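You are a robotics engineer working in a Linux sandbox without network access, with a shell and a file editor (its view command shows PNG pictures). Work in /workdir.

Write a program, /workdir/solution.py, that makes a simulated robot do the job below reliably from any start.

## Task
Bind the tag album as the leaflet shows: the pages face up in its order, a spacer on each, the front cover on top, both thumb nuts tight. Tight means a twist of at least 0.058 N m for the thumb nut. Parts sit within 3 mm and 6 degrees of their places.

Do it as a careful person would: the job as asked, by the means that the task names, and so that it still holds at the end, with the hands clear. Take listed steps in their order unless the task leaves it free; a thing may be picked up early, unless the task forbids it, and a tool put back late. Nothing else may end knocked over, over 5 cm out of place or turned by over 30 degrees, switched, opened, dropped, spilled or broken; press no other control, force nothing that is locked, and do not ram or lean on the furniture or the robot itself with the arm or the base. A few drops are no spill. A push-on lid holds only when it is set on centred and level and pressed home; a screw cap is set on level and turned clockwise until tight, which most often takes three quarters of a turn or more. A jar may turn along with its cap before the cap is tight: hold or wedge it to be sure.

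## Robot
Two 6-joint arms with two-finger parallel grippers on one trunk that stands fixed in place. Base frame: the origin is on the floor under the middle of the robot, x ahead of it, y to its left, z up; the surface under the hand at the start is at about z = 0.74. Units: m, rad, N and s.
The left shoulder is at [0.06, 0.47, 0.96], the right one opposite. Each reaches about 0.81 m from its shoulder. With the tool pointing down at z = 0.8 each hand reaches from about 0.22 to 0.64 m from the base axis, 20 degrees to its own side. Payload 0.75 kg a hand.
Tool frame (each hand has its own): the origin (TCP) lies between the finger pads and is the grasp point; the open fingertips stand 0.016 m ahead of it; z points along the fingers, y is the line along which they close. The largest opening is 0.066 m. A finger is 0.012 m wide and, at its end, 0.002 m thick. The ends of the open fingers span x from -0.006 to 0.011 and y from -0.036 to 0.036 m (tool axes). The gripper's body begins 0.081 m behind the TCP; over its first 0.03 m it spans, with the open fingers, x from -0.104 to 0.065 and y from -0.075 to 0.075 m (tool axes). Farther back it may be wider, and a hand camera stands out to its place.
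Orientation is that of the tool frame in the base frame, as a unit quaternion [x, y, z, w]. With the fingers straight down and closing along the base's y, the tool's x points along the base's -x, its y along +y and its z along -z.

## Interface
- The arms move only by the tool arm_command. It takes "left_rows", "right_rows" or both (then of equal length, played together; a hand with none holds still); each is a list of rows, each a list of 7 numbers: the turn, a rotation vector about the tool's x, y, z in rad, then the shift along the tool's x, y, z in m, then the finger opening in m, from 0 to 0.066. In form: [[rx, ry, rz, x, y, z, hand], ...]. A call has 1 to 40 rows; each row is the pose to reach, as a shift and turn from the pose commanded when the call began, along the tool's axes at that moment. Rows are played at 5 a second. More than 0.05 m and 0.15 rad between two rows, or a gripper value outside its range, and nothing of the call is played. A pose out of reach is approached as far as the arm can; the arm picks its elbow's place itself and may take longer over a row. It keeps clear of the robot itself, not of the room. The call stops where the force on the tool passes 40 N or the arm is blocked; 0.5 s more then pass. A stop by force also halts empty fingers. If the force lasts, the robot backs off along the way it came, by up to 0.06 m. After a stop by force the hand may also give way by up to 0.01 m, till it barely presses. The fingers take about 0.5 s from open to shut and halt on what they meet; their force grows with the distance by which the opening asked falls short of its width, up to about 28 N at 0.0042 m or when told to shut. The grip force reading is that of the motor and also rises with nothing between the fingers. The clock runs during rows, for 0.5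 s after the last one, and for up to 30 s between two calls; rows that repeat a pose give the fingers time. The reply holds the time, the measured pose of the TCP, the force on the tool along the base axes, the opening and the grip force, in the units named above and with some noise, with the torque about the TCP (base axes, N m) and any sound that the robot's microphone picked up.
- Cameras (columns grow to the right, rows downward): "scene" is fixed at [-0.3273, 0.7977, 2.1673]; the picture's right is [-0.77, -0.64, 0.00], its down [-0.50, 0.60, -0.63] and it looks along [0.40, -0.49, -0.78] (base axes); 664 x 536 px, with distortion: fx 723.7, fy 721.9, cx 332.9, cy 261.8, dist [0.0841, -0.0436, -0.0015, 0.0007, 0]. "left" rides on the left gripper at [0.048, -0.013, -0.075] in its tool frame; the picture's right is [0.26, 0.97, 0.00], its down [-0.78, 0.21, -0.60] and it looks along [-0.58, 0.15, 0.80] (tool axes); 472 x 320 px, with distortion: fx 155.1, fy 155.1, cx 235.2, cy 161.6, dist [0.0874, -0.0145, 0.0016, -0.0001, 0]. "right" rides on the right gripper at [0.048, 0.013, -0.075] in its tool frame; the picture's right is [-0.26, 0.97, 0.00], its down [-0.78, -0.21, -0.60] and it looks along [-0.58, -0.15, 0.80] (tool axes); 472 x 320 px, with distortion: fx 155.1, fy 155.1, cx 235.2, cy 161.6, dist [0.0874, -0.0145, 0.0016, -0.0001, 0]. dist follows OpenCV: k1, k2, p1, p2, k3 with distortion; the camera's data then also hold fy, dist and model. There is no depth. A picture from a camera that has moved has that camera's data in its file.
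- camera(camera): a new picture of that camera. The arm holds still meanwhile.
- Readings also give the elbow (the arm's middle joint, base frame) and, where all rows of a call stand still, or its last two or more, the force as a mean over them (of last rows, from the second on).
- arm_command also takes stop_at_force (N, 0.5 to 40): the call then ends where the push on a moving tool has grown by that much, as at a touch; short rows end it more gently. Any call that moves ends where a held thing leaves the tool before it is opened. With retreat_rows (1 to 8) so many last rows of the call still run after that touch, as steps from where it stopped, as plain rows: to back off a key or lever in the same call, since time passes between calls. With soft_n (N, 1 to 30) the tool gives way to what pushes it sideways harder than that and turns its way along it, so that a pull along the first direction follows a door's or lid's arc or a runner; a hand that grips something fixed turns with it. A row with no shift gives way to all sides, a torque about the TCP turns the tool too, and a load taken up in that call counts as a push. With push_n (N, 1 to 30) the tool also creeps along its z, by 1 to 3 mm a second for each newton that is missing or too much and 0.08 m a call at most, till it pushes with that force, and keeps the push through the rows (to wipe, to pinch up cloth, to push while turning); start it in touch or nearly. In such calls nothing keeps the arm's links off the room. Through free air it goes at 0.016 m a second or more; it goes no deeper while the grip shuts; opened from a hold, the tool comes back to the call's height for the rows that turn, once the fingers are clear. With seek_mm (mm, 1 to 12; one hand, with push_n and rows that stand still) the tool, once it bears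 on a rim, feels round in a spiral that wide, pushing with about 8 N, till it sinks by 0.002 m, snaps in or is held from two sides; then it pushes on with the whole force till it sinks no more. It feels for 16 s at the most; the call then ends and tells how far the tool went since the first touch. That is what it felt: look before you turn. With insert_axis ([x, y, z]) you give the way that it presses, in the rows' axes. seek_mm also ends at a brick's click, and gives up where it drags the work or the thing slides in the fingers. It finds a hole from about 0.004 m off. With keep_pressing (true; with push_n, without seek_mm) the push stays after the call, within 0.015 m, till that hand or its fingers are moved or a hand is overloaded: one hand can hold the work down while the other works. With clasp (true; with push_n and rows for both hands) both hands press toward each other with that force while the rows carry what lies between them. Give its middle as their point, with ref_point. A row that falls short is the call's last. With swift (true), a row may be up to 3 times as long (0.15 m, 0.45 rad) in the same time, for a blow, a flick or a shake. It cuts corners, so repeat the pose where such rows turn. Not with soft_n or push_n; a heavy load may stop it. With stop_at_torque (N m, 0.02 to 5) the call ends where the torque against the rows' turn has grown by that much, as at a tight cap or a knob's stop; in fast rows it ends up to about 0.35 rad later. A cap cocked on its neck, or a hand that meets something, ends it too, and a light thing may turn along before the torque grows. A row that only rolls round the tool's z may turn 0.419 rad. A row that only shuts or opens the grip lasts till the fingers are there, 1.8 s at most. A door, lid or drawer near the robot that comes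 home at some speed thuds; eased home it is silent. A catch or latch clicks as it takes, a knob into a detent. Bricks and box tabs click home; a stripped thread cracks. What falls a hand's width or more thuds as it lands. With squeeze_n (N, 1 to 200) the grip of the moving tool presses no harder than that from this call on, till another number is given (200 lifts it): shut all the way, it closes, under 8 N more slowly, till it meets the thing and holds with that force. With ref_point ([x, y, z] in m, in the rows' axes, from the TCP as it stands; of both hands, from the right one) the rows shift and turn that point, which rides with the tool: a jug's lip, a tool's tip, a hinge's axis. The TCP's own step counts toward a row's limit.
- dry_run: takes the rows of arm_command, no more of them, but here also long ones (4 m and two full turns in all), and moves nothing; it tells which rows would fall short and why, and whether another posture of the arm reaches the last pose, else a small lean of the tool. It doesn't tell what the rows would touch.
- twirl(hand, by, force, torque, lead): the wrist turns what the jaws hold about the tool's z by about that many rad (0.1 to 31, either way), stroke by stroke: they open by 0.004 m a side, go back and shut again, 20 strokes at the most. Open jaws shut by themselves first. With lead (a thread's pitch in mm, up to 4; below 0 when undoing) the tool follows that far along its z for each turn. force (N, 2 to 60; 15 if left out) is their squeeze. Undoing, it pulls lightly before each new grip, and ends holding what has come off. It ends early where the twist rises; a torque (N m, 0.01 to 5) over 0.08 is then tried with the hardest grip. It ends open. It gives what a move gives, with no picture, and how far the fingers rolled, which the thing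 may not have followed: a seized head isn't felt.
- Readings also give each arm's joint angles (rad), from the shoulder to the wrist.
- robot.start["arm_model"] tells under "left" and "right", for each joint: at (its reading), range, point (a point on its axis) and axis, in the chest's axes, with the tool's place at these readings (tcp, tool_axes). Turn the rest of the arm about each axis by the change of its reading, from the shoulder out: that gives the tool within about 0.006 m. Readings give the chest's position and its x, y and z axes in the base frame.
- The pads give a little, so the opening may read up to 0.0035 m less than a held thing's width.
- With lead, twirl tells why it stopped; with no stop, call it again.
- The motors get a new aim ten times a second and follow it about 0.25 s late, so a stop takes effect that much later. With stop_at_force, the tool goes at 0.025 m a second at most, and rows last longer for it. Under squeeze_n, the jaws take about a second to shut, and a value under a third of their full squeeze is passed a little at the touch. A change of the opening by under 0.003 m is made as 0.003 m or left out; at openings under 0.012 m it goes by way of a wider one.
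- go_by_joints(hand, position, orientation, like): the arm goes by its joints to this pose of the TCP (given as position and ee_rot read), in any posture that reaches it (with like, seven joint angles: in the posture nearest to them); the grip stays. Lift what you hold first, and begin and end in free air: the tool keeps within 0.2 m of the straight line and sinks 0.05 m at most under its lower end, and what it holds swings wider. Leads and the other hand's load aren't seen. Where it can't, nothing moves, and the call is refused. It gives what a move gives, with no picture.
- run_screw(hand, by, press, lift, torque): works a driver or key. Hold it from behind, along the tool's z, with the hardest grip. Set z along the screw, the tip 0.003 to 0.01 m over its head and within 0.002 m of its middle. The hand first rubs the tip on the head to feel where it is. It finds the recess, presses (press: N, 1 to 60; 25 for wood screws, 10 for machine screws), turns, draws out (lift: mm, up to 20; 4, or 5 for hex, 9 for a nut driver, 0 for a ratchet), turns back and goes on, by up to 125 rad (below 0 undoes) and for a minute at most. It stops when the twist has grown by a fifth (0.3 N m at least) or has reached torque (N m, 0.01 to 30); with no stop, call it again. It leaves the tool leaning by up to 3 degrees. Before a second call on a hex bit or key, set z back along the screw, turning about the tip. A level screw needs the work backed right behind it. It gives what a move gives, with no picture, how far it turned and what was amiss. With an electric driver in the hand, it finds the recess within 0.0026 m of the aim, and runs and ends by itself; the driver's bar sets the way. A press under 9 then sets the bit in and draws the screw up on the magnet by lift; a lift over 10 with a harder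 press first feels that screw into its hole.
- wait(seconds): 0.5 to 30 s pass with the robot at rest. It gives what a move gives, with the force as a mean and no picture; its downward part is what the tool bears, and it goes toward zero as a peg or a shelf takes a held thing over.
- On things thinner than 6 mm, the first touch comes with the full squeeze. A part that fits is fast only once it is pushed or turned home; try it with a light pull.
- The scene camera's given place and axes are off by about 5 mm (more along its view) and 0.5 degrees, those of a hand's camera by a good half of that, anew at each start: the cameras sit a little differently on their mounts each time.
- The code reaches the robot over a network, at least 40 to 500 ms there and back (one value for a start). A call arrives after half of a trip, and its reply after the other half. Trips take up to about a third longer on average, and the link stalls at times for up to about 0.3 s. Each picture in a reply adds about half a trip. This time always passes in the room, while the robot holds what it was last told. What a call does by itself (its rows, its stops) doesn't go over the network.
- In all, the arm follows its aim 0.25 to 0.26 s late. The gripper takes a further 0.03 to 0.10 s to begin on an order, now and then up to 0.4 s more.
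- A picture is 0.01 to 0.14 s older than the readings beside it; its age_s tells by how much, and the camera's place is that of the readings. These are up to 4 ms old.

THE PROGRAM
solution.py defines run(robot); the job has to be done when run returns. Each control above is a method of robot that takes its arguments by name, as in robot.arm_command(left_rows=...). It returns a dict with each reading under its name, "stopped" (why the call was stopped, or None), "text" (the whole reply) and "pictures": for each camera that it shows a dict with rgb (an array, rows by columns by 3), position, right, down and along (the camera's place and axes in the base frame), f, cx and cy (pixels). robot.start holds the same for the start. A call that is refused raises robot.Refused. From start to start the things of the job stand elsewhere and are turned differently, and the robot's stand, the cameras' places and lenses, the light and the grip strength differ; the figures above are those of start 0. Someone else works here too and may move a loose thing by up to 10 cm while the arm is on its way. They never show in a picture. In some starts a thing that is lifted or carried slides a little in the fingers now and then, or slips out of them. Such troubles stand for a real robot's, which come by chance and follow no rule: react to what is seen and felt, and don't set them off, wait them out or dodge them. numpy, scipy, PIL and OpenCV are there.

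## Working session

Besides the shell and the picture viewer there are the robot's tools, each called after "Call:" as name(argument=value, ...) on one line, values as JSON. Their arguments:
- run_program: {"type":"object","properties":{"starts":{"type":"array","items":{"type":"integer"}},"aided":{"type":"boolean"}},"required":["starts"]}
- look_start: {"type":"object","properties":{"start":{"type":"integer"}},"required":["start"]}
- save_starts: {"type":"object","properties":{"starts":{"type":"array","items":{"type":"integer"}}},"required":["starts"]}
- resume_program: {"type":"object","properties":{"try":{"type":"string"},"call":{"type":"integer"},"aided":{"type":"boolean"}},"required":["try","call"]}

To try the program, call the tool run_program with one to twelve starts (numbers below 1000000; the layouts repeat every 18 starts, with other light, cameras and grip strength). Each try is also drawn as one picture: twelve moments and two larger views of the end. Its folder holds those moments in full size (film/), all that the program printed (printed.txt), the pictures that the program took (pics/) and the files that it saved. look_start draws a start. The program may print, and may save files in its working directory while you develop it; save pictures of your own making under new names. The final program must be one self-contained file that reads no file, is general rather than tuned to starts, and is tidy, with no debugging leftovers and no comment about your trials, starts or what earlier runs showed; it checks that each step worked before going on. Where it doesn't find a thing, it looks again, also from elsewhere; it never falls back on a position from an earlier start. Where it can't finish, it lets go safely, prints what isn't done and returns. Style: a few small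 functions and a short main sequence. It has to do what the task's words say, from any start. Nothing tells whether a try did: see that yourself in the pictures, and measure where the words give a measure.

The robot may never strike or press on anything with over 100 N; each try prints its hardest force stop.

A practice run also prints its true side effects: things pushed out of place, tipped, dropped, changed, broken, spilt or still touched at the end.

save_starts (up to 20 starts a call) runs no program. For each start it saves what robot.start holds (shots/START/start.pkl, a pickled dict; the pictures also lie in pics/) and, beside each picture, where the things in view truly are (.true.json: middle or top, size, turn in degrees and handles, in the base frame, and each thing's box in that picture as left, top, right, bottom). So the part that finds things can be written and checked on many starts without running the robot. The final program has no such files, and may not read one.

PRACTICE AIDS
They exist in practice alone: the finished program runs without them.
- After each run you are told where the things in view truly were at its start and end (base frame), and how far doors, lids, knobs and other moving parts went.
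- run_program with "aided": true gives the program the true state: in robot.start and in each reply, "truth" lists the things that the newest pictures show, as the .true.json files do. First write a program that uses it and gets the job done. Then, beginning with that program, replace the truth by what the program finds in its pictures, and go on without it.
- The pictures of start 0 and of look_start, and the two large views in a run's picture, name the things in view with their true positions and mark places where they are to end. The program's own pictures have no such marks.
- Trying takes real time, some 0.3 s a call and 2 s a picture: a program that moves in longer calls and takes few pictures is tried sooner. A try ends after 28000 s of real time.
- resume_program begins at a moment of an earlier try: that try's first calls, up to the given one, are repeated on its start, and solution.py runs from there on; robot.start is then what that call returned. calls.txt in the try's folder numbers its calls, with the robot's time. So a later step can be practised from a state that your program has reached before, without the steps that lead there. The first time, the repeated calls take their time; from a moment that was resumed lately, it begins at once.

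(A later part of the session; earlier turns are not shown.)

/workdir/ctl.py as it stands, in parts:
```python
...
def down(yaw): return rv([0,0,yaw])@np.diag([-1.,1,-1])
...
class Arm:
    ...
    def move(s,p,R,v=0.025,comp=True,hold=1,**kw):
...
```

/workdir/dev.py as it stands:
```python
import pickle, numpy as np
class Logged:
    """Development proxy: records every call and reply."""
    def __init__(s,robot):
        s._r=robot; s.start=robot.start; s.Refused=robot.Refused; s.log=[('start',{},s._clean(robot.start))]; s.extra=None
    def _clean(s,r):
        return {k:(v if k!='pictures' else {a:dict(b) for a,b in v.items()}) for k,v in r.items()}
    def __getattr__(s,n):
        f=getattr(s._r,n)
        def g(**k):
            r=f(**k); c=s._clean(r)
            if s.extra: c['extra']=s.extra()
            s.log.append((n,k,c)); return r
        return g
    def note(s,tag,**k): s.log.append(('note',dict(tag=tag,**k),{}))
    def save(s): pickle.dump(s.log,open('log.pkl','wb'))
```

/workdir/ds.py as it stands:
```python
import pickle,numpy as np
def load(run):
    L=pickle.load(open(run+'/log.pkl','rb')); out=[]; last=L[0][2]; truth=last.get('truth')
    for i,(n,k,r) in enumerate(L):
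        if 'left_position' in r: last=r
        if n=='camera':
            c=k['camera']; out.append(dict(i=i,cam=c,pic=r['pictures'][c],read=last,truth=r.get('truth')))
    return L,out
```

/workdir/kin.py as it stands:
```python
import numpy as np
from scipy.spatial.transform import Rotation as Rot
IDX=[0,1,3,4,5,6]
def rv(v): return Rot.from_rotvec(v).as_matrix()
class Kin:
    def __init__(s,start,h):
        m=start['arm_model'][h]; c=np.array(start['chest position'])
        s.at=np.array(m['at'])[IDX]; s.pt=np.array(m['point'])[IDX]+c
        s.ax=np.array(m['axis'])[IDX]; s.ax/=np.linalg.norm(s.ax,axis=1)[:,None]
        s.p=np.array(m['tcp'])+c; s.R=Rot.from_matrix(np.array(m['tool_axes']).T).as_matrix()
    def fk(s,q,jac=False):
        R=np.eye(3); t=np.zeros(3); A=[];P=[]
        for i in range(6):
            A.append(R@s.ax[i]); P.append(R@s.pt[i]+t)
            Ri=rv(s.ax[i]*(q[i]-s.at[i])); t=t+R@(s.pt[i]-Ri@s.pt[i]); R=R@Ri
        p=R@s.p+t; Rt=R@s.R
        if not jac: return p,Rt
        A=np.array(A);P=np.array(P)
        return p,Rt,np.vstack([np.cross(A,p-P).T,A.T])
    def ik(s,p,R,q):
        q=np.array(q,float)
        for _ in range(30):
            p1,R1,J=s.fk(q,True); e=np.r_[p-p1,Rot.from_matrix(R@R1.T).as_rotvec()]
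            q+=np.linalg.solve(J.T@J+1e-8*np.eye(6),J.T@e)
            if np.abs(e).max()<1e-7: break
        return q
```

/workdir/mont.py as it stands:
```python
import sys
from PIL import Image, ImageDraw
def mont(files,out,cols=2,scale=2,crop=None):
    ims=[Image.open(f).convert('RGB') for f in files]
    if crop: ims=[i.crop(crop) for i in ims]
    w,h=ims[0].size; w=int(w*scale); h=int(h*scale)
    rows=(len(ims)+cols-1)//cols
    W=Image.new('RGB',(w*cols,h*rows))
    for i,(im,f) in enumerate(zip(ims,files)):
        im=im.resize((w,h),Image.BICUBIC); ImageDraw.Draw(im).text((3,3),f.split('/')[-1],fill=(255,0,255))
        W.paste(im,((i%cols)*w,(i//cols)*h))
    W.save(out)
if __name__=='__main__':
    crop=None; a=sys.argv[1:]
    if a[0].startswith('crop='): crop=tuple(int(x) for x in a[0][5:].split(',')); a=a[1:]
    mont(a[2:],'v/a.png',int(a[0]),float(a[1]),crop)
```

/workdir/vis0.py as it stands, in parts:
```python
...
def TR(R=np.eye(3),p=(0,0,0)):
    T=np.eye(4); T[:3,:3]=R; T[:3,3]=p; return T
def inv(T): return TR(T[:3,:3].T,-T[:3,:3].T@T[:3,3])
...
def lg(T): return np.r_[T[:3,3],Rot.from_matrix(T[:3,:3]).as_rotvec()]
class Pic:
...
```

```bash
cd /workdir; cat t6.py; cat > t13.py <<'E'
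from ba import *
L,D=load('runs/004_start4')
for h in('left','right'):
    M=np.array([lg(inv(TR(Rot.from_quat(d['read'][h+'_ee_rot']).as_matrix(),d['read'][h+'_position']))@Pic(d['pic']).T) for d in D if d['cam']==h])
    print(h,M.mean(0)*1e3,M.std(0)*1e3); print(((M-M.mean(0))*1e3)[-22:])
print(L[3][2]['text']); print(D[0]['pic'].keys(), L[D[0]['i']][2]['text'][:300])
import json; print(json.dumps(L[0][2]['arm_model']['left']))
E
python3 t13.py
```

```text
from ba import *
from kin import Kin,IDX
import sys
G,obs=pickle.load(open('ba.pkl','rb')); L,D=load('runs/004_start4'); TT=[t for t in L[0][2]['truth'] if t['name'] in KIND]
G['page'].update(x0=-10,x1=116,hy=17,hr=3.5,l0=14,l1=76,lw=23.1); G['back'].update(l0=19.2,l1=121.1,lw=24.9);G['cover'].update(x0=-10,hy=17,hr=3.5,l0=17,l1=122,lw=26.1)
EM={k:model(k,G[k]) for k in G}
for h in('left','right'):
    K=Kin(L[0][2],h); J=[j for j,d in enumerate(D) if d['cam']==h]; pics={j:Pic(D[j]['pic']) for j in J}
    mount=np.mean([lg(inv(TR(Rot.from_quat(D[j]['read'][h+'_ee_rot']).as_matrix(),D[j]['read'][h+'_position']))@pics[j].T) for j in J],0); M=ex(mount)
    print(h,'mount',np.round(mount,4).tolist())
    Q={}
    for j in J:
        t=pics[j].T@inv(M); Q[j]=K.ik(t[:3,3],t[:3,:3],np.array(D[j]['read'][h+'_joint angles'])[IDX])
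    def cam(x,j):
        q=Q[j]; a1=q[1]; a2=q[1]+q[2]; a3=a2+q[4]
        r1=0.3*np.sin(a1)+0.06*np.cos(a1); r2=0.3*np.sin(a2); r3=0.2*np.sin(a3)
        dq=x[:6].copy(); dq[1]+=x[6]*(r1+0.6*r2+0.25*r3-0.35); dq[2]+=x[7]*(r2+0.4*r3-0.25); dq[4]+=x[8]*r3
        p,R=K.fk(q+dq); return ex(np.r_[0,0,x[15],x[16],x[17],0])@TR(R,p)@M@ex(x[9:15])
    NP=18; sig=np.r_[[.03]*5,.08,.05,.05,.05,[.002]*3,[.005]*3,float(sys.argv[1])*np.array([.003,.003,.003])+1e-6]
    ids=sorted({o[1] for o in obs if o[0] in pics and o[2]!='spacer'})
    x=np.zeros(NP+3*len(ids)); x[5]={'left':0.07,'right':-0.04}[h]
    ob=lambda x,i:(lambda l:tp(TT[i])@ex(np.r_[l[0],l[1],0,0,0,l[2]]))(x[NP+3*ids.index(i):][:3])
    O=[o for o in obs if o[0] in pics and o[2]!='spacer' and o[4]['good']>0.85]
    sig=np.r_[sig,np.tile([0.0005,0.0005,0.005],len(ids))]
    for it in range(3):
        def f(x):
            return np.concatenate([((pics[o[0]].px(app(inv(cam(x,o[0]))@ob(x,o[1]),place(EM[o[2]],o[3])[0]))-o[4]['m'])*o[4]['n']).sum(1)*o[4]['ok'] for o in O]+[x/sig*0.7])
        s=least_squares(f,x,loss='cauchy',f_scale=(2,.5,.5)[it],x_scale=sig,max_nfev=15); x=s.x
        O=[]
        for j in J:
            for i in ids:
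                T=inv(cam(x,j))@ob(x,i); k=KIND[TT[i]['name']]
                if np.linalg.norm(T[:3,3])>0.21 or T[2,3]<0.05: continue
                T,info=fit(pics[j],EM[k],T,(3,2))
                if info['good']>0.6: O.append((j,i,k,T,info))
    print('dq deg',np.degrees(x[:6]),'sag',x[6:9]*1e3,'cam',x[9:12]*1e3,np.degrees(x[12:15]),'base',x[15:18]*1e3,'obj',x[NP:]*1e3)
    R=np.array([lg(inv(ob(x,o[1]))@cam(x,o[0])@o[3]) for o in O])*np.r_[[1e3]*3,[57.3]*3]
    print(len(O),'std',R.std(0),'px',np.median(np.abs(s.fun[s.fun!=0])))
    if len(sys.argv)>2:
      for o,r in zip(O,R):
        if o[2]=='back': print(o[0],o[2],r,round(o[4]['good'],2))
left [  48.65  -12.99  -73.68 -543.68 -418.19 1265.57] [0.19 0.35 0.19 0.83 1.07 1.05]
[[-0.01 -0.09  0.1   0.5  -0.87  0.46]
 [-0.06 -0.12  0.19  0.68 -0.27 -0.02]
 [ 0.32 -0.35  0.06 -1.25 -0.37 -1.04]
 [ 0.04 -0.01 -0.31  0.45 -0.8  -1.38]
 [ 0.01  0.05  0.08  0.62  1.29  0.79]
 [ 0.03 -0.16 -0.13  0.22  1.15 -0.25]
 [-0.18 -0.15 -0.07  1.02  0.84 -0.96]
 [-0.06 -0.14 -0.14  0.39 -1.57  0.22]
 [ 0.12 -0.04 -0.16 -0.61  0.67  1.  ]
 [-0.03 -0.16  0.01  1.51 -0.6   0.69]
 [ 0.03 -0.03 -0.06  1.11  0.61 -0.83]
 [-0.23 -0.34 -0.21 -0.97  1.05  0.08]
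 [-0.1  -0.35  0.2  -0.34  0.99 -0.48]
 [ 0.03 -0.44  0.05 -1.19  1.18  0.21]
 [ 0.11 -0.46 -0.17 -0.46  0.99  0.2 ]
 [-0.14 -0.   -0.24  0.9   0.51 -0.24]
 [ 0.01 -0.46 -0.27 -0.37  3.13 -4.29]
 [ 0.37  0.07  0.12  0.6  -2.   -0.45]
 [ 0.39  0.75  0.07 -0.45  1.34 -0.56]
 [-0.13  0.79 -0.09 -0.   -1.24  0.02]
 [-0.23  0.66 -0.18  0.6  -1.11  0.01]
 [-0.7   0.77 -0.18 -0.92 -0.02 -0.12]]
right [  47.85   13.23  -74.64 -447.9  -582.05 1760.67] [0.25 0.43 0.24 0.97 1.12 0.93]
[[-0.03  0.02  0.2  -0.1  -0.13 -1.4 ]
 [-0.09  0.1  -0.2   0.32  1.47 -1.16]
 [-0.06 -0.05  0.17 -0.25  0.95 -0.16]
 [-0.01  0.5   0.11  1.05  0.45  0.12]
 [-0.3   0.33  1.11  0.57 -2.68 -0.24]
 [ 0.13  0.14 -0.   -0.88 -0.2  -1.21]
 [ 0.18 -0.09  0.2  -0.68 -0.35 -0.96]
 [ 0.08  0.37 -0.15  2.01 -1.21  0.76]
 [-0.16  0.31  0.22  2.59 -0.97  0.29]
 [ 0.05  0.22  0.2   0.68 -0.22 -1.17]
 [ 0.14  0.12 -0.32 -1.39  1.64 -1.45]
 [ 0.01  0.03  0.24 -2.02  1.52 -0.98]
 [-0.04  0.14 -0.02 -0.43  1.53 -0.18]
 [ 0.23  0.59  0.12  0.54 -0.97 -0.39]
 [ 0.12  0.06  0.09 -1.36 -0.99  0.59]
 [ 0.39  0.41  0.07  1.44 -0.23  0.61]
 [-0.1   0.19  0.18  0.44  1.68  0.21]
 [-0.25 -0.36  0.18  0.57  1.28 -0.51]
 [-0.39 -0.52 -0.1  -1.33 -0.42 -0.65]
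 [-0.15 -1.12 -0.22 -1.56  0.52 -1.2 ]
 [-0.05 -0.89 -0.04 -0.67 -0.7   0.7 ]
 [ 0.66 -0.68 -0.3   0.98 -3.29 -0.64]]
clock: 6.4
left_position: [0.2903, 0.3459, 0.8548]
left_ee_rot: [0.707, 0.707, 0.001, 0.011]
left_wrist_force: [6.3, -4.0, -1.1]
left_ft_torque: [0.03, 0.19, 0.05]
left_width: 0.066
left_grasp_force: 0.0
left_joint angles: [0.492, -0.058, 0.0, 2.398, 0.005, 0.78, -1.082]
left_elbow: [0.0971, 0.45, 1.263]
right_position: [0.2982, -0.3016, 1.0043]
right_ee_rot: [-0.002, 1.0, 0.005, 0.006]
right_wrist_force: [5.4, 3.0, 0.3]
right_ft_torque: [-0.13, 0.13, -0.04]
right_width: 0.066
right_grasp_force: 0.1
right_joint angles: [0.614, -0.211, 0.0, 1.99, 0.002, 1.347, 0.609]
right_elbow: [0.0558, -0.4729, 1.266]
left joints allow a turn about the tool's z of: [1.92, -4.014]
chest position: [-0.0001, -0.0001, 0.9599]
chest axes: [[1.0, 0.0, 0.0], [0.0, 1.0, 0.0], [0.0, 0.0, 1.0]]
dict_keys(['position', 'right', 'down', 'along', 'f', 'cx', 'cy', 'fy', 'dist', 'model', 'age_s', 'rgb']) taken
{"at": [0.7559, 0.32481, 0.0, 1.41075, 0.00175, 1.41825, 0.75311], "range": [[-3.05433, 3.05433], [-1.81514, 1.22173], [0.0, 0.0], [0.03491, 3.10669], [-3.05433, 3.05433], [-1.8326, 2.19911], [-3.05433, 3.05433]], "point": [[0.06, 0.47, -0.048], [0.06, 0.47, 0.0], [0.06, 0.47, 0.0], [0.1707, 0.3656, 0.2653], [0.3143, 0.2303, 0.2325], [0.386, 0.1626, 0.2161], [0.385, 0.1634, 0.1114]], "axis": [[0.0, 0.0, -1.0], [0.686, 0.7276, 0.0], [0.0, 0.0, 0.0], [0.686, 0.7276, 0.0], [-0.7178, 0.6767, 0.164], [0.6858, 0.7278, -0.0018], [0.0101, -0.0071, 0.9999]], "slides": [false, false, false, false, false, false, false], "tcp": [0.3841, 0.164, 0.0164], "tool_axes": [[-1.0, 0.0017, 0.0093], [0.0017, 1.0, 0.007], [-0.0093, 0.0071, -0.9999]]}
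```

```bash
cd /workdir; python3 mont.py 6 0.68 $(for s in 1 2 3 5 6 7 8 9 10 11 12 13 14 15 16 17 18 19; do echo shots/$s/pics/000_left.png shots/$s/pics/000_right.png; done)
```

```text
(no output)
```

View /workdir/v/a.png

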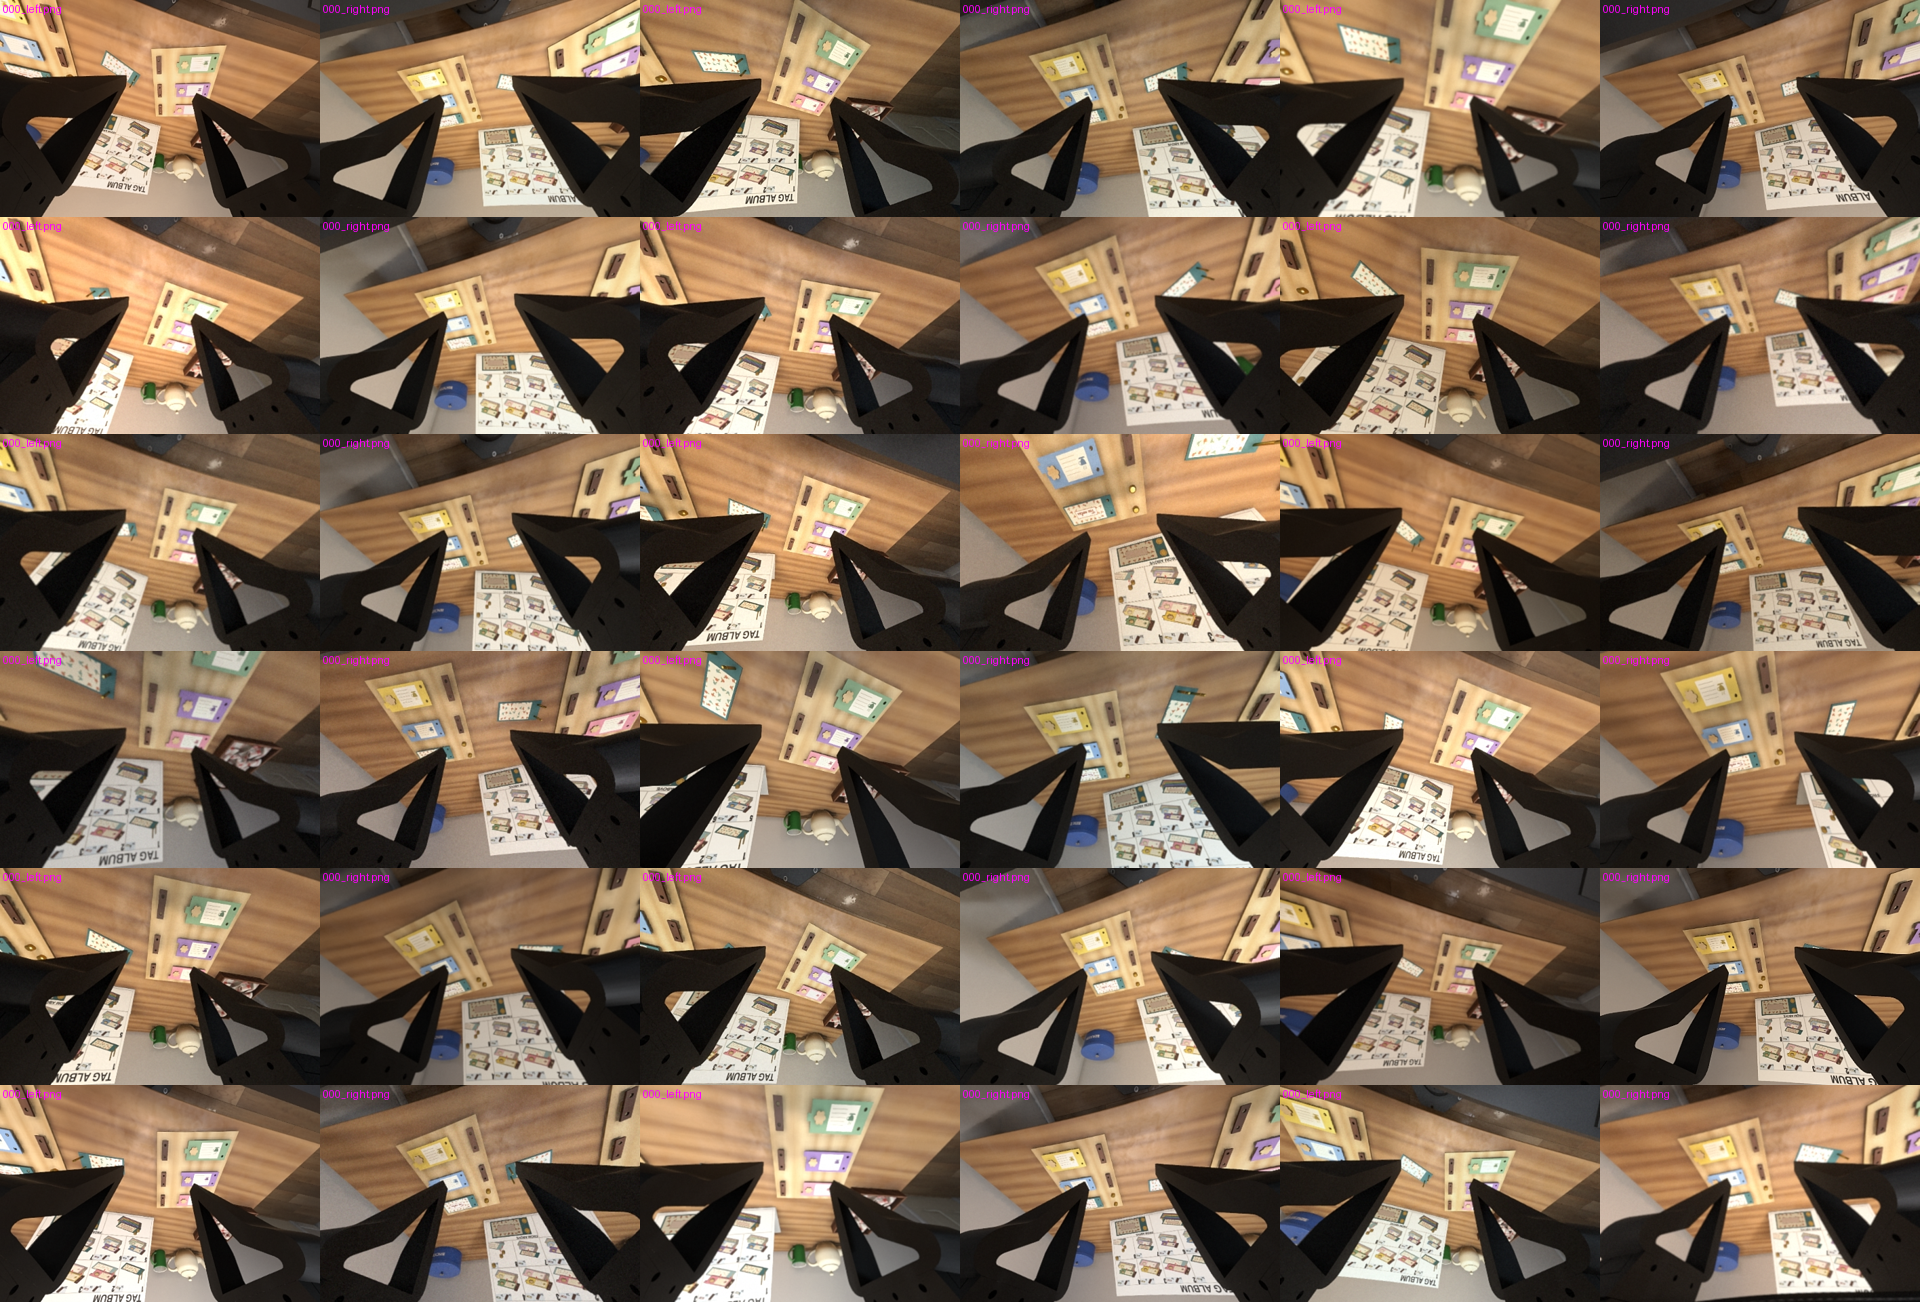

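```bash
cd /workdir; time python3 t6.py 1; python3 - <<'E'
import json,glob,numpy as np,pickle
for s in range(18):
    T=json.load(open(f'shots/{s}/pics/000_scene.true.json'))['things']
    for h in('left','right'):
        for t in json.load(open(f'shots/{s}/pics/000_{h}.true.json'))['things']:
            if not any(u['centre']==t['centre'] for u in T): T.append(t)
    o=[]
    for n in('back cover','page board','cover board','front cover'):
        t=[t for t in T if t['name']==n]
        o.append(f"{t[0]['centre'][0]:.3f} {t[0]['centre'][1]:6.3f} {t[0]['yaw']:5.0f}" if t else '?')
    print(s,' | '.join(o),[t['centre'][:2] for t in T if 'nut' in t['name']])
E
```

```text
left mount [0.0487, -0.013, -0.0737, -0.5437, -0.4182, 1.2656]
dq deg [-1.38  0.76 -0.92  2.88  1.64  1.88] sag [-28.91 -10.87  73.31] cam [-1.27 -2.33 -1.87] [-0.39 -0.06 -0.03] base [1.13 6.95 1.31] obj [ 7.08  0.07 11.98  4.68 -0.24  6.51  7.24 -0.35  3.97  5.75 -0.27  6.17]
44 std [0.2  0.32 1.03 0.79 1.05 0.24] px 0.2035834459554057
right mount [0.0478, 0.0132, -0.0746, -0.4479, -0.582, 1.7607]
dq deg [ 0.12 -0.03 -0.24 -1.93  0.85 -1.12] sag [ 21.12 -26.86 -20.8 ] cam [ 1.45 -0.62 -0.06] [ 0.02 -0.22 -0.14] base [-4.31 -4.63 -3.05] obj [-0.08 -0.04 -0.85 -0.46 -1.52 -2.95  0.08 -1.57 -2.39  1.31 -2.06 -2.56]
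50 std [0.54 0.39 0.8  0.85 0.95 0.15] px 0.18917975817643715
0 0.538  0.015   -88 | 0.464  0.266   -87 | 0.475 -0.295   -90 | 0.575 -0.330   -90 [[0.55, -0.205], [0.602, -0.205]]
1 0.420  0.038  -112 | 0.428  0.292   -73 | 0.434 -0.244   -88 | 0.535 -0.276   -88 [[0.499, -0.145], [0.545, -0.132]]
2 0.443  0.029   -83 | 0.439  0.303  -103 | 0.425 -0.245   -90 | 0.525 -0.280   -90 [[0.517, -0.141], [0.552, -0.155]]
3 0.430  0.043   -86 | 0.414  0.307   -87 | 0.425 -0.245   -90 | 0.525 -0.280   -90 [[0.5, -0.155], [0.551, -0.17]]
4 0.362 -0.002   -89 | 0.390  0.263   -90 | 0.395 -0.295   -86 | 0.498 -0.322   -86 [[0.479, -0.187], [0.515, -0.196]]
5 0.510 -0.022    19 | 0.509  0.271   -91 | 0.475 -0.295   -90 | 0.575 -0.330   -90 [[0.55, -0.205], [0.602, -0.205]]
6 0.512 -0.055   -58 | 0.502  0.217   -86 | 0.474 -0.341   -89 | 0.575 -0.375   -89 [[0.548, -0.251], [0.607, -0.27]]
7 0.452  0.043  -121 | 0.440  0.293   -78 | 0.427 -0.239   -93 | 0.526 -0.278   -93 [[0.521, -0.151], [0.558, -0.155]]
8 0.519 -0.009   -76 | 0.479  0.249   -88 | 0.475 -0.295   -90 | 0.575 -0.330   -90 [[0.55, -0.205], [0.602, -0.205]]
9 0.423 -0.061   -99 | ? | 0.398 -0.345   -87 | 0.499 -0.375   -87 [[0.468, -0.251], [0.52, -0.249]]
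10 0.507  0.055  -123 | 0.493  0.297   -88 | 0.475 -0.245   -90 | 0.575 -0.280   -90 [[0.566, -0.143], [0.618, -0.148]]
11 0.383  0.011  -100 | 0.392  0.257   -87 | 0.381 -0.286   -90 | 0.480 -0.322   -90 [[0.456, -0.197], [0.511, -0.187]]
12 0.403  0.025   -22 | 0.439  0.314   -95 | 0.445 -0.245   -94 | 0.543 -0.286   -94 [[0.526, -0.16], [0.593, -0.144]]
13 0.488 -0.025   173 | 0.425  0.258   -91 | 0.425 -0.295   -90 | 0.525 -0.330   -90 [[0.516, -0.191], [0.552, -0.205]]
14 0.486  0.064  -108 | 0.431  0.303   -87 | 0.441 -0.238   -84 | 0.544 -0.262   -84 [[0.527, -0.15], [0.558, -0.135]]
15 0.533 -0.037    54 | 0.493  0.254   -99 | 0.475 -0.295   -90 | 0.575 -0.330   -90 [[0.55, -0.205], [0.602, -0.205]]
16 0.504  0.061    65 | 0.476  0.297   -87 | 0.490 -0.244   -93 | 0.588 -0.284   -93 [[0.559, -0.147], [0.602, -0.167]]
17 0.444  0.000    96 | 0.422  0.305   -77 | 0.436 -0.238   -85 | 0.539 -0.263   -85 [[0.503, -0.141], [0.545, -0.156]]
real	0m20.153s
user	0m26.089s
sys	0m0.232s
```

```bash
cd /workdir; cat > solution.py <<'E'
import numpy as np, sys
sys.path.insert(0,'/workdir')
from dev import Logged
from ctl import *
def run(robot):
    robot=Logged(robot)
    rng=np.random.default_rng(1)
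    T=robot.start['truth']
    A={h:Arm(robot,h) for h in('left','right')}
    def ok(h,p,R):
        w=np.array(p)-R[:,2]*0.2-[0.06,0.47*(1 if h=='left' else -1),0.96]
        return np.linalg.norm(w)<0.585
    def look(h,p,R,pic=True):
        if not ok(h,p,R): return
        a=A[h]; a.move(p,R,v=0.018)
        if pic: robot.camera(camera=h)
    for h,sg in(('left',1),('right',-1)):
        look(h,[0.36,0.33*sg,0.95],down(0),False)
    for h,sg in(('left',1),('right',-1)):
        a=A[h]
        look(h,[0.36,0.2*sg,0.93],down(0))
        for w in(0.045,0.02,0.0,0.066):
            a.w=w; a.move(a.p,a.R,hold=4); robot.camera(camera=h)
        look(h,[0.44,0.28*sg,0.90],down(0))
        look(h,[0.52,0.25*sg,0.90],down(0))
        look(h,[0.46,0.32*sg,0.90],down(-1.57))
        look(h,[0.46,0.20*sg,0.90],down(-1.57))
        look(h,[0.42,0.08*sg,0.90],down(-1.57*sg))
        look(h,[0.40,0.08*sg,0.90],down(0))
        for t in sorted(T,key=lambda t:(t['name'],t['centre'][0])):
            if 'board' in t['name'] or t['name']=='back cover' or t['centre'][1]*sg<0: continue
            c=np.array(t['centre']); y=np.radians(t['yaw']); u=np.array([np.cos(y),np.sin(y),0])
            if t['name']=='thumb nut': y=-1.57
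            if t['name'] in('album page','front cover'): c=c-u*0.03
            if not ok(h,c+[0,0,0.04],down(y)):
                look(h,c+[0,0,0.05],rv([0,-0.35,0])@down(0)); continue
            look(h,c+[0,0,0.07],down(y)); look(h,c+[0,0,0.04],down(y))
        a.move(a.p*[1,1,0]+[0,0,0.86],a.R)
        c=np.array([0.35,0.0,0.84]); look(h,c,down(1.0),False)
        for i in range(14): look(h,c+rng.normal(size=3)*[0.004,0.004,0.004],rv(rng.normal(size=3)*0.01)@down(1.0),False)
        a.move([0.36,0.33*sg,0.95],down(0),v=0.018)
    robot.save()
E
```

```text
(no output)
```

Call:
run_program(starts=[3,6,9,12,0,16], aided=true)

```text
start 3: the program crashed; ended at 169 s after 116 calls; force stops 0; side effects: none; picture: runs/006_start3/film.png
truly, at the start (base frame, m): back cover middle [0.43, 0.043, 0.767], turned -86.0 degrees; album page middle [0.511, 0.348, 0.76], turned -87.0 degrees; spine spacer middle [0.319, 0.207, 0.758], turned -87.0 degrees; album page middle [0.325, -0.28, 0.76], turned -90.0 degrees; spine spacer middle [0.419, 0.212, 0.758], turned -87.0 degrees; album page middle [0.312, 0.337, 0.76], turned -87.0 degrees; spine spacer middle [0.519, 0.218, 0.758], turned -87.0 degrees; album page middle [0.425, -0.28, 0.76], turned -90.0 degrees; spine spacer middle [0.325, -0.15, 0.758], turned -90.0 degrees; album page middle [0.412, 0.342, 0.76], turned -87.0 degrees; spine spacer middle [0.425, -0.15, 0.758], turned -90.0 degrees; front cover middle [0.525, -0.28, 0.757], turned -90.0 degrees; thumb nut middle [0.5, -0.155, 0.755], turned 90.0 degrees; thumb nut middle [0.551, -0.17, 0.755], turned -83.0 degrees; page board middle [0.414, 0.307, 0.748], turned -87.0 degrees; cover board middle [0.425, -0.245, 0.748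], turned -90.0 degrees
truly, at the end (base frame, m): back cover middle [0.43, 0.043, 0.767], turned -86.0 degrees; album page middle [0.511, 0.348, 0.76], turned -87.0 degrees; spine spacer middle [0.319, 0.207, 0.758], turned -87.0 degrees; album page middle [0.325, -0.28, 0.76], turned -90.0 degrees; spine spacer middle [0.419, 0.212, 0.758], turned -87.0 degrees; album page middle [0.312, 0.337, 0.76], turned -87.0 degrees; spine spacer middle [0.519, 0.218, 0.758], turned -87.0 degrees; album page middle [0.425, -0.28, 0.76], turned -90.0 degrees; spine spacer middle [0.325, -0.15, 0.758], turned -90.0 degrees; album page middle [0.412, 0.342, 0.76], turned -87.0 degrees; spine spacer middle [0.425, -0.15, 0.758], turned -90.0 degrees; front cover middle [0.525, -0.28, 0.757], turned -90.0 degrees; thumb nut middle [0.5, -0.155, 0.755], turned 90.0 degrees; thumb nut middle [0.551, -0.17, 0.755], turned -83.0 degrees; cover board middle [0.425, -0.245, 0.748], turned -90.0 degrees; page board middle [0.414, 0.307, 0.748], turned -87.0 degrees
Traceback (most recent call last):
  File "solution.py", line 38, in run
    a.move(a.p*[1,1,0]+[0,0,0.86],a.R)
    ~~~~~~^^^^^^^^^^^^^^^^^^^^^^^^^^^^
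  File "/workdir/ctl.py", line 24, in move
    r=s.robot.arm_command(**{s.h+'_rows':rows+rows[-1:]*hold},**kw)
  File "/workdir/dev.py", line 11, in g
    r=f(**k); c=s._clean(r)
Refused: row 1 steps farther than a row can; nothing moved

start 6: the program crashed; ended at 65 s after 45 calls; force stops 0; side effects: none; picture: runs/006_start6/film.png
truly, at the start (base frame, m): back cover middle [0.512, -0.055, 0.767], turned -58.0 degrees; album page middle [0.6, 0.259, 0.76], turned -86.0 degrees; spine spacer middle [0.409, 0.116, 0.758], turned -86.0 degrees; album page middle [0.375, -0.377, 0.76], turned -89.0 degrees; spine spacer middle [0.509, 0.123, 0.758], turned -86.0 degrees; album page middle [0.4, 0.245, 0.76], turned -86.0 degrees; spine spacer middle [0.608, 0.129, 0.758], turned -86.0 degrees; album page middle [0.475, -0.376, 0.76], turned -89.0 degrees; spine spacer middle [0.373, -0.247, 0.758], turned -89.0 degrees; album page middle [0.5, 0.252, 0.76], turned -86.0 degrees; spine spacer middle [0.473, -0.246, 0.758], turned -89.0 degrees; front cover middle [0.575, -0.375, 0.757], turned -89.0 degrees; thumb nut middle [0.548, -0.251, 0.755], turned 91.0 degrees; thumb nut middle [0.607, -0.27, 0.755], turned -147.0 degrees; cover board middle [0.474, -0.341, 0.748], turned -89.0 degrees; page board middle [0.502, 0.217, 0.748], turned -86.0 degrees
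truly, at the end (base frame, m): back cover middle [0.512, -0.055, 0.767], turned -58.0 degrees; album page middle [0.6, 0.259, 0.76], turned -86.0 degrees; spine spacer middle [0.409, 0.116, 0.758], turned -86.0 degrees; album page middle [0.375, -0.377, 0.76], turned -89.0 degrees; spine spacer middle [0.509, 0.123, 0.758], turned -86.0 degrees; album page middle [0.4, 0.245, 0.76], turned -86.0 degrees; spine spacer middle [0.608, 0.129, 0.758], turned -86.0 degrees; album page middle [0.475, -0.376, 0.76], turned -89.0 degrees; spine spacer middle [0.373, -0.247, 0.758], turned -89.0 degrees; album page middle [0.5, 0.252, 0.76], turned -86.0 degrees; spine spacer middle [0.473, -0.246, 0.758], turned -89.0 degrees; front cover middle [0.575, -0.375, 0.757], turned -89.0 degrees; thumb nut middle [0.548, -0.251, 0.755], turned 91.0 degrees; thumb nut middle [0.607, -0.27, 0.755], turned -147.0 degrees; page board middle [0.502, 0.217, 0.748], turned -86.0 degrees; cover board middle [0.474, -0.341, 0.748], turned -89.0 degrees
Traceback (most recent call last):
  File "solution.py", line 38, in run
    a.move(a.p*[1,1,0]+[0,0,0.86],a.R)
    ~~~~~~^^^^^^^^^^^^^^^^^^^^^^^^^^^^
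  File "/workdir/ctl.py", line 24, in move
    r=s.robot.arm_command(**{s.h+'_rows':rows+rows[-1:]*hold},**kw)
  File "/workdir/dev.py", line 11, in g
    r=f(**k); c=s._clean(r)
Refused: row 1 steps farther than a row can; nothing moved

start 9: the program crashed; ended at 61 s after 49 calls; force stops 0; side effects: none; picture: runs/006_start9/film.png
truly, at the start (base frame, m): back cover middle [0.423, -0.061, 0.767], turned -99.0 degrees; album page middle [0.507, 0.239, 0.76], turned -91.0 degrees; spine spacer middle [0.304, 0.113, 0.758], turned -91.0 degrees; album page middle [0.3, -0.385, 0.76], turned -87.0 degrees; spine spacer middle [0.404, 0.111, 0.758], turned -91.0 degrees; album page middle [0.307, 0.243, 0.76], turned -91.0 degrees; spine spacer middle [0.504, 0.109, 0.758], turned -91.0 degrees; album page middle [0.4, -0.38, 0.76], turned -87.0 degrees; spine spacer middle [0.293, -0.256, 0.758], turned -87.0 degrees; album page middle [0.407, 0.241, 0.76], turned -91.0 degrees; spine spacer middle [0.393, -0.25, 0.758], turned -87.0 degrees; front cover middle [0.499, -0.375, 0.757], turned -87.0 degrees; thumb nut middle [0.468, -0.251, 0.755], turned 93.0 degrees; thumb nut middle [0.52, -0.249, 0.755], turned 93.0 degrees; cover board middle [0.398, -0.345, 0.748], turned -87.0 degrees; leaflet middle [0.712, -0.142, 0.873], turned -82.0 degrees
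truly, at the end (base frame, m): back cover middle [0.423, -0.061, 0.767], turned -99.0 degrees; album page middle [0.507, 0.239, 0.76], turned -91.0 degrees; spine spacer middle [0.304, 0.113, 0.758], turned -91.0 degrees; album page middle [0.3, -0.385, 0.76], turned -87.0 degrees; spine spacer middle [0.404, 0.111, 0.758], turned -91.0 degrees; album page middle [0.307, 0.243, 0.76], turned -91.0 degrees; spine spacer middle [0.504, 0.109, 0.758], turned -91.0 degrees; album page middle [0.4, -0.38, 0.76], turned -87.0 degrees; spine spacer middle [0.293, -0.256, 0.758], turned -87.0 degrees; album page middle [0.407, 0.241, 0.76], turned -91.0 degrees; spine spacer middle [0.393, -0.25, 0.758], turned -87.0 degrees; front cover middle [0.499, -0.375, 0.757], turned -87.0 degrees; thumb nut middle [0.468, -0.251, 0.755], turned 93.0 degrees; thumb nut middle [0.52, -0.249, 0.755], turned 93.0 degrees; page board middle [0.406, 0.206, 0.748], turned -91.0 degrees; cover board middle [0.398, -0.345, 0.748], turned -87.0 degrees
Traceback (most recent call last):
  File "solution.py", line 38, in run
    a.move(a.p*[1,1,0]+[0,0,0.86],a.R)
    ~~~~~~^^^^^^^^^^^^^^^^^^^^^^^^^^^^
  File "/workdir/ctl.py", line 24, in move
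    r=s.robot.arm_command(**{s.h+'_rows':rows+rows[-1:]*hold},**kw)
  File "/workdir/dev.py", line 11, in g
    r=f(**k); c=s._clean(r)
Refused: row 1 steps farther than a row can; nothing moved

start 12: the program crashed; ended at 163 s after 92 calls; force stops 0; side effects: none; picture: runs/006_start12/film.png
truly, at the start (base frame, m): back cover middle [0.403, 0.025, 0.767], turned -22.0 degrees; album page middle [0.541, 0.34, 0.76], turned -95.0 degrees; spine spacer middle [0.331, 0.228, 0.758], turned -95.0 degrees; album page middle [0.344, -0.274, 0.76], turned -94.0 degrees; spine spacer middle [0.431, 0.219, 0.758], turned -95.0 degrees; album page middle [0.342, 0.357, 0.76], turned -95.0 degrees; spine spacer middle [0.53, 0.211, 0.758], turned -95.0 degrees; album page middle [0.443, -0.28, 0.76], turned -94.0 degrees; spine spacer middle [0.352, -0.144, 0.758], turned -94.0 degrees; album page middle [0.442, 0.349, 0.76], turned -95.0 degrees; spine spacer middle [0.451, -0.15, 0.758], turned -94.0 degrees; front cover middle [0.543, -0.286, 0.757], turned -94.0 degrees; thumb nut middle [0.526, -0.16, 0.755], turned 86.0 degrees; thumb nut middle [0.593, -0.144, 0.755], turned -90.0 degrees; page board middle [0.439, 0.314, 0.748], turned -95.0 degrees; cover board middle [0.445, -0.245, 0.748], turned -94.0 degrees
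truly, at the end (base frame, m): back cover middle [0.403, 0.025, 0.767], turned -22.0 degrees; album page middle [0.541, 0.34, 0.76], turned -95.0 degrees; spine spacer middle [0.331, 0.228, 0.758], turned -95.0 degrees; album page middle [0.344, -0.274, 0.76], turned -94.0 degrees; spine spacer middle [0.431, 0.219, 0.758], turned -95.0 degrees; album page middle [0.342, 0.357, 0.76], turned -95.0 degrees; spine spacer middle [0.53, 0.211, 0.758], turned -95.0 degrees; album page middle [0.443, -0.28, 0.76], turned -94.0 degrees; spine spacer middle [0.352, -0.144, 0.758], turned -94.0 degrees; album page middle [0.442, 0.349, 0.76], turned -95.0 degrees; spine spacer middle [0.451, -0.15, 0.758], turned -94.0 degrees; front cover middle [0.543, -0.286, 0.757], turned -94.0 degrees; thumb nut middle [0.526, -0.16, 0.755], turned 86.0 degrees; thumb nut middle [0.593, -0.144, 0.755], turned -90.0 degrees; page board middle [0.439, 0.314, 0.748], turned -95.0 degrees; lid middle [0.93, -0.49, 0.828], turned -86.0 degrees
Traceback (most recent call last):
  File "solution.py", line 37, in run
    look(h,c+[0,0,0.07],down(y)); look(h,c+[0,0,0.04],down(y))
    ~~~~^^^^^^^^^^^^^^^^^^^^^^^^
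  File "solution.py", line 15, in look
    a=A[h]; a.move(p,R,v=0.018)
            ~~~~~~^^^^^^^^^^^^^
  File "/workdir/ctl.py", line 24, in move
    r=s.robot.arm_command(**{s.h+'_rows':rows+rows[-1:]*hold},**kw)
  File "/workdir/dev.py", line 11, in g
    r=f(**k); c=s._clean(r)
Refused: row 1 steps farther than a row can; nothing moved

start 0: the program ran to its end; ended at 186 s after 128 calls; force stops 0; side effects: none; picture: runs/006_start0/film.png
truly, at the start (base frame, m): back cover middle [0.538, 0.015, 0.767], turned -88.0 degrees; album page middle [0.561, 0.307, 0.76], turned -87.0 degrees; spine spacer middle [0.369, 0.165, 0.758], turned -87.0 degrees; album page middle [0.375, -0.33, 0.76], turned -90.0 degrees; spine spacer middle [0.469, 0.171, 0.758], turned -87.0 degrees; album page middle [0.362, 0.295, 0.76], turned -87.0 degrees; spine spacer middle [0.569, 0.177, 0.758], turned -87.0 degrees; album page middle [0.475, -0.33, 0.76], turned -90.0 degrees; spine spacer middle [0.375, -0.2, 0.758], turned -90.0 degrees; album page middle [0.462, 0.301, 0.76], turned -87.0 degrees; spine spacer middle [0.475, -0.2, 0.758], turned -90.0 degrees; front cover middle [0.575, -0.33, 0.757], turned -90.0 degrees; thumb nut middle [0.55, -0.205, 0.755], turned 90.0 degrees; thumb nut middle [0.602, -0.205, 0.755], turned 90.0 degrees; page board middle [0.464, 0.266, 0.748], turned -87.0 degrees; cover board middle [0.475, -0.295, 0.748], turned -90.0 degrees
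truly, at the end (base frame, m): back cover middle [0.538, 0.015, 0.767], turned -88.0 degrees; album page middle [0.561, 0.307, 0.76], turned -87.0 degrees; spine spacer middle [0.369, 0.165, 0.758], turned -87.0 degrees; album page middle [0.375, -0.33, 0.76], turned -90.0 degrees; spine spacer middle [0.469, 0.171, 0.758], turned -87.0 degrees; album page middle [0.362, 0.295, 0.76], turned -87.0 degrees; spine spacer middle [0.569, 0.177, 0.758], turned -87.0 degrees; album page middle [0.475, -0.33, 0.76], turned -90.0 degrees; spine spacer middle [0.375, -0.2, 0.758], turned -90.0 degrees; album page middle [0.462, 0.301, 0.76], turned -87.0 degrees; spine spacer middle [0.475, -0.2, 0.758], turned -90.0 degrees; front cover middle [0.575, -0.33, 0.757], turned -90.0 degrees; thumb nut middle [0.55, -0.205, 0.755], turned 90.0 degrees; thumb nut middle [0.602, -0.205, 0.755], turned 90.0 degrees; cover board middle [0.475, -0.295, 0.748], turned -90.0 degrees; page board middle [0.464, 0.266, 0.748], turned -87.0 degrees

start 16: the program crashed; ended at 129 s after 92 calls; force stops 0; side effects: none; picture: runs/006_start16/film.png
truly, at the start (base frame, m): back cover middle [0.504, 0.061, 0.767], turned 65.0 degrees; album page middle [0.573, 0.338, 0.76], turned -87.0 degrees; spine spacer middle [0.381, 0.197, 0.758], turned -87.0 degrees; album page middle [0.388, -0.274, 0.76], turned -93.0 degrees; spine spacer middle [0.481, 0.202, 0.758], turned -87.0 degrees; album page middle [0.374, 0.326, 0.76], turned -87.0 degrees; spine spacer middle [0.581, 0.208, 0.758], turned -87.0 degrees; album page middle [0.488, -0.279, 0.76], turned -93.0 degrees; spine spacer middle [0.395, -0.144, 0.758], turned -93.0 degrees; album page middle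 [0.474, 0.332, 0.76], turned -87.0 degrees; spine spacer middle [0.495, -0.149, 0.758], turned -93.0 degrees; front cover middle [0.588, -0.284, 0.757], turned -93.0 degrees; thumb nut middle [0.559, -0.147, 0.755], turned -122.0 degrees; thumb nut middle [0.602, -0.167, 0.755], turned -33.0 degrees; cover board middle [0.49, -0.244, 0.748], turned -93.0 degrees; page board middle [0.476, 0.297, 0.748], turned -87.0 degrees
truly, at the end (base frame, m): back cover middle [0.504, 0.061, 0.767], turned 65.0 degrees; album page middle [0.573, 0.338, 0.76], turned -87.0 degrees; spine spacer middle [0.381, 0.197, 0.758], turned -87.0 degrees; album page middle [0.388, -0.274, 0.76], turned -93.0 degrees; spine spacer middle [0.481, 0.202, 0.758], turned -87.0 degrees; album page middle [0.374, 0.326, 0.76], turned -87.0 degrees; spine spacer middle [0.581, 0.208, 0.758], turned -87.0 degrees; album page middle [0.488, -0.279, 0.76], turned -93.0 degrees; spine spacer middle [0.395, -0.144, 0.758], turned -93.0 degrees; album page middle [0.474, 0.332, 0.76], turned -87.0 degrees; spine spacer middle [0.495, -0.149, 0.758], turned -93.0 degrees; front cover middle [0.588, -0.284, 0.757], turned -93.0 degrees; thumb nut middle [0.559, -0.147, 0.755], turned -122.0 degrees; thumb nut middle [0.602, -0.167, 0.755], turned -33.0 degrees; page board middle [0.476, 0.297, 0.748], turned -87.0 degrees; cover board middle [0.49, -0.244, 0.748], turned -93.0 degrees
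Traceback (most recent call last):
  File "solution.py", line 37, in run
    look(h,c+[0,0,0.07],down(y)); look(h,c+[0,0,0.04],down(y))
                                  ~~~~^^^^^^^^^^^^^^^^^^^^^^^^
  File "solution.py", line 15, in look
    a=A[h]; a.move(p,R,v=0.018)
            ~~~~~~^^^^^^^^^^^^^
  File "/workdir/ctl.py", line 24, in move
    r=s.robot.arm_command(**{s.h+'_rows':rows+rows[-1:]*hold},**kw)
  File "/workdir/dev.py", line 11, in g
    r=f(**k); c=s._clean(r)
Refused: row 1 steps farther than a row can; nothing moved
```

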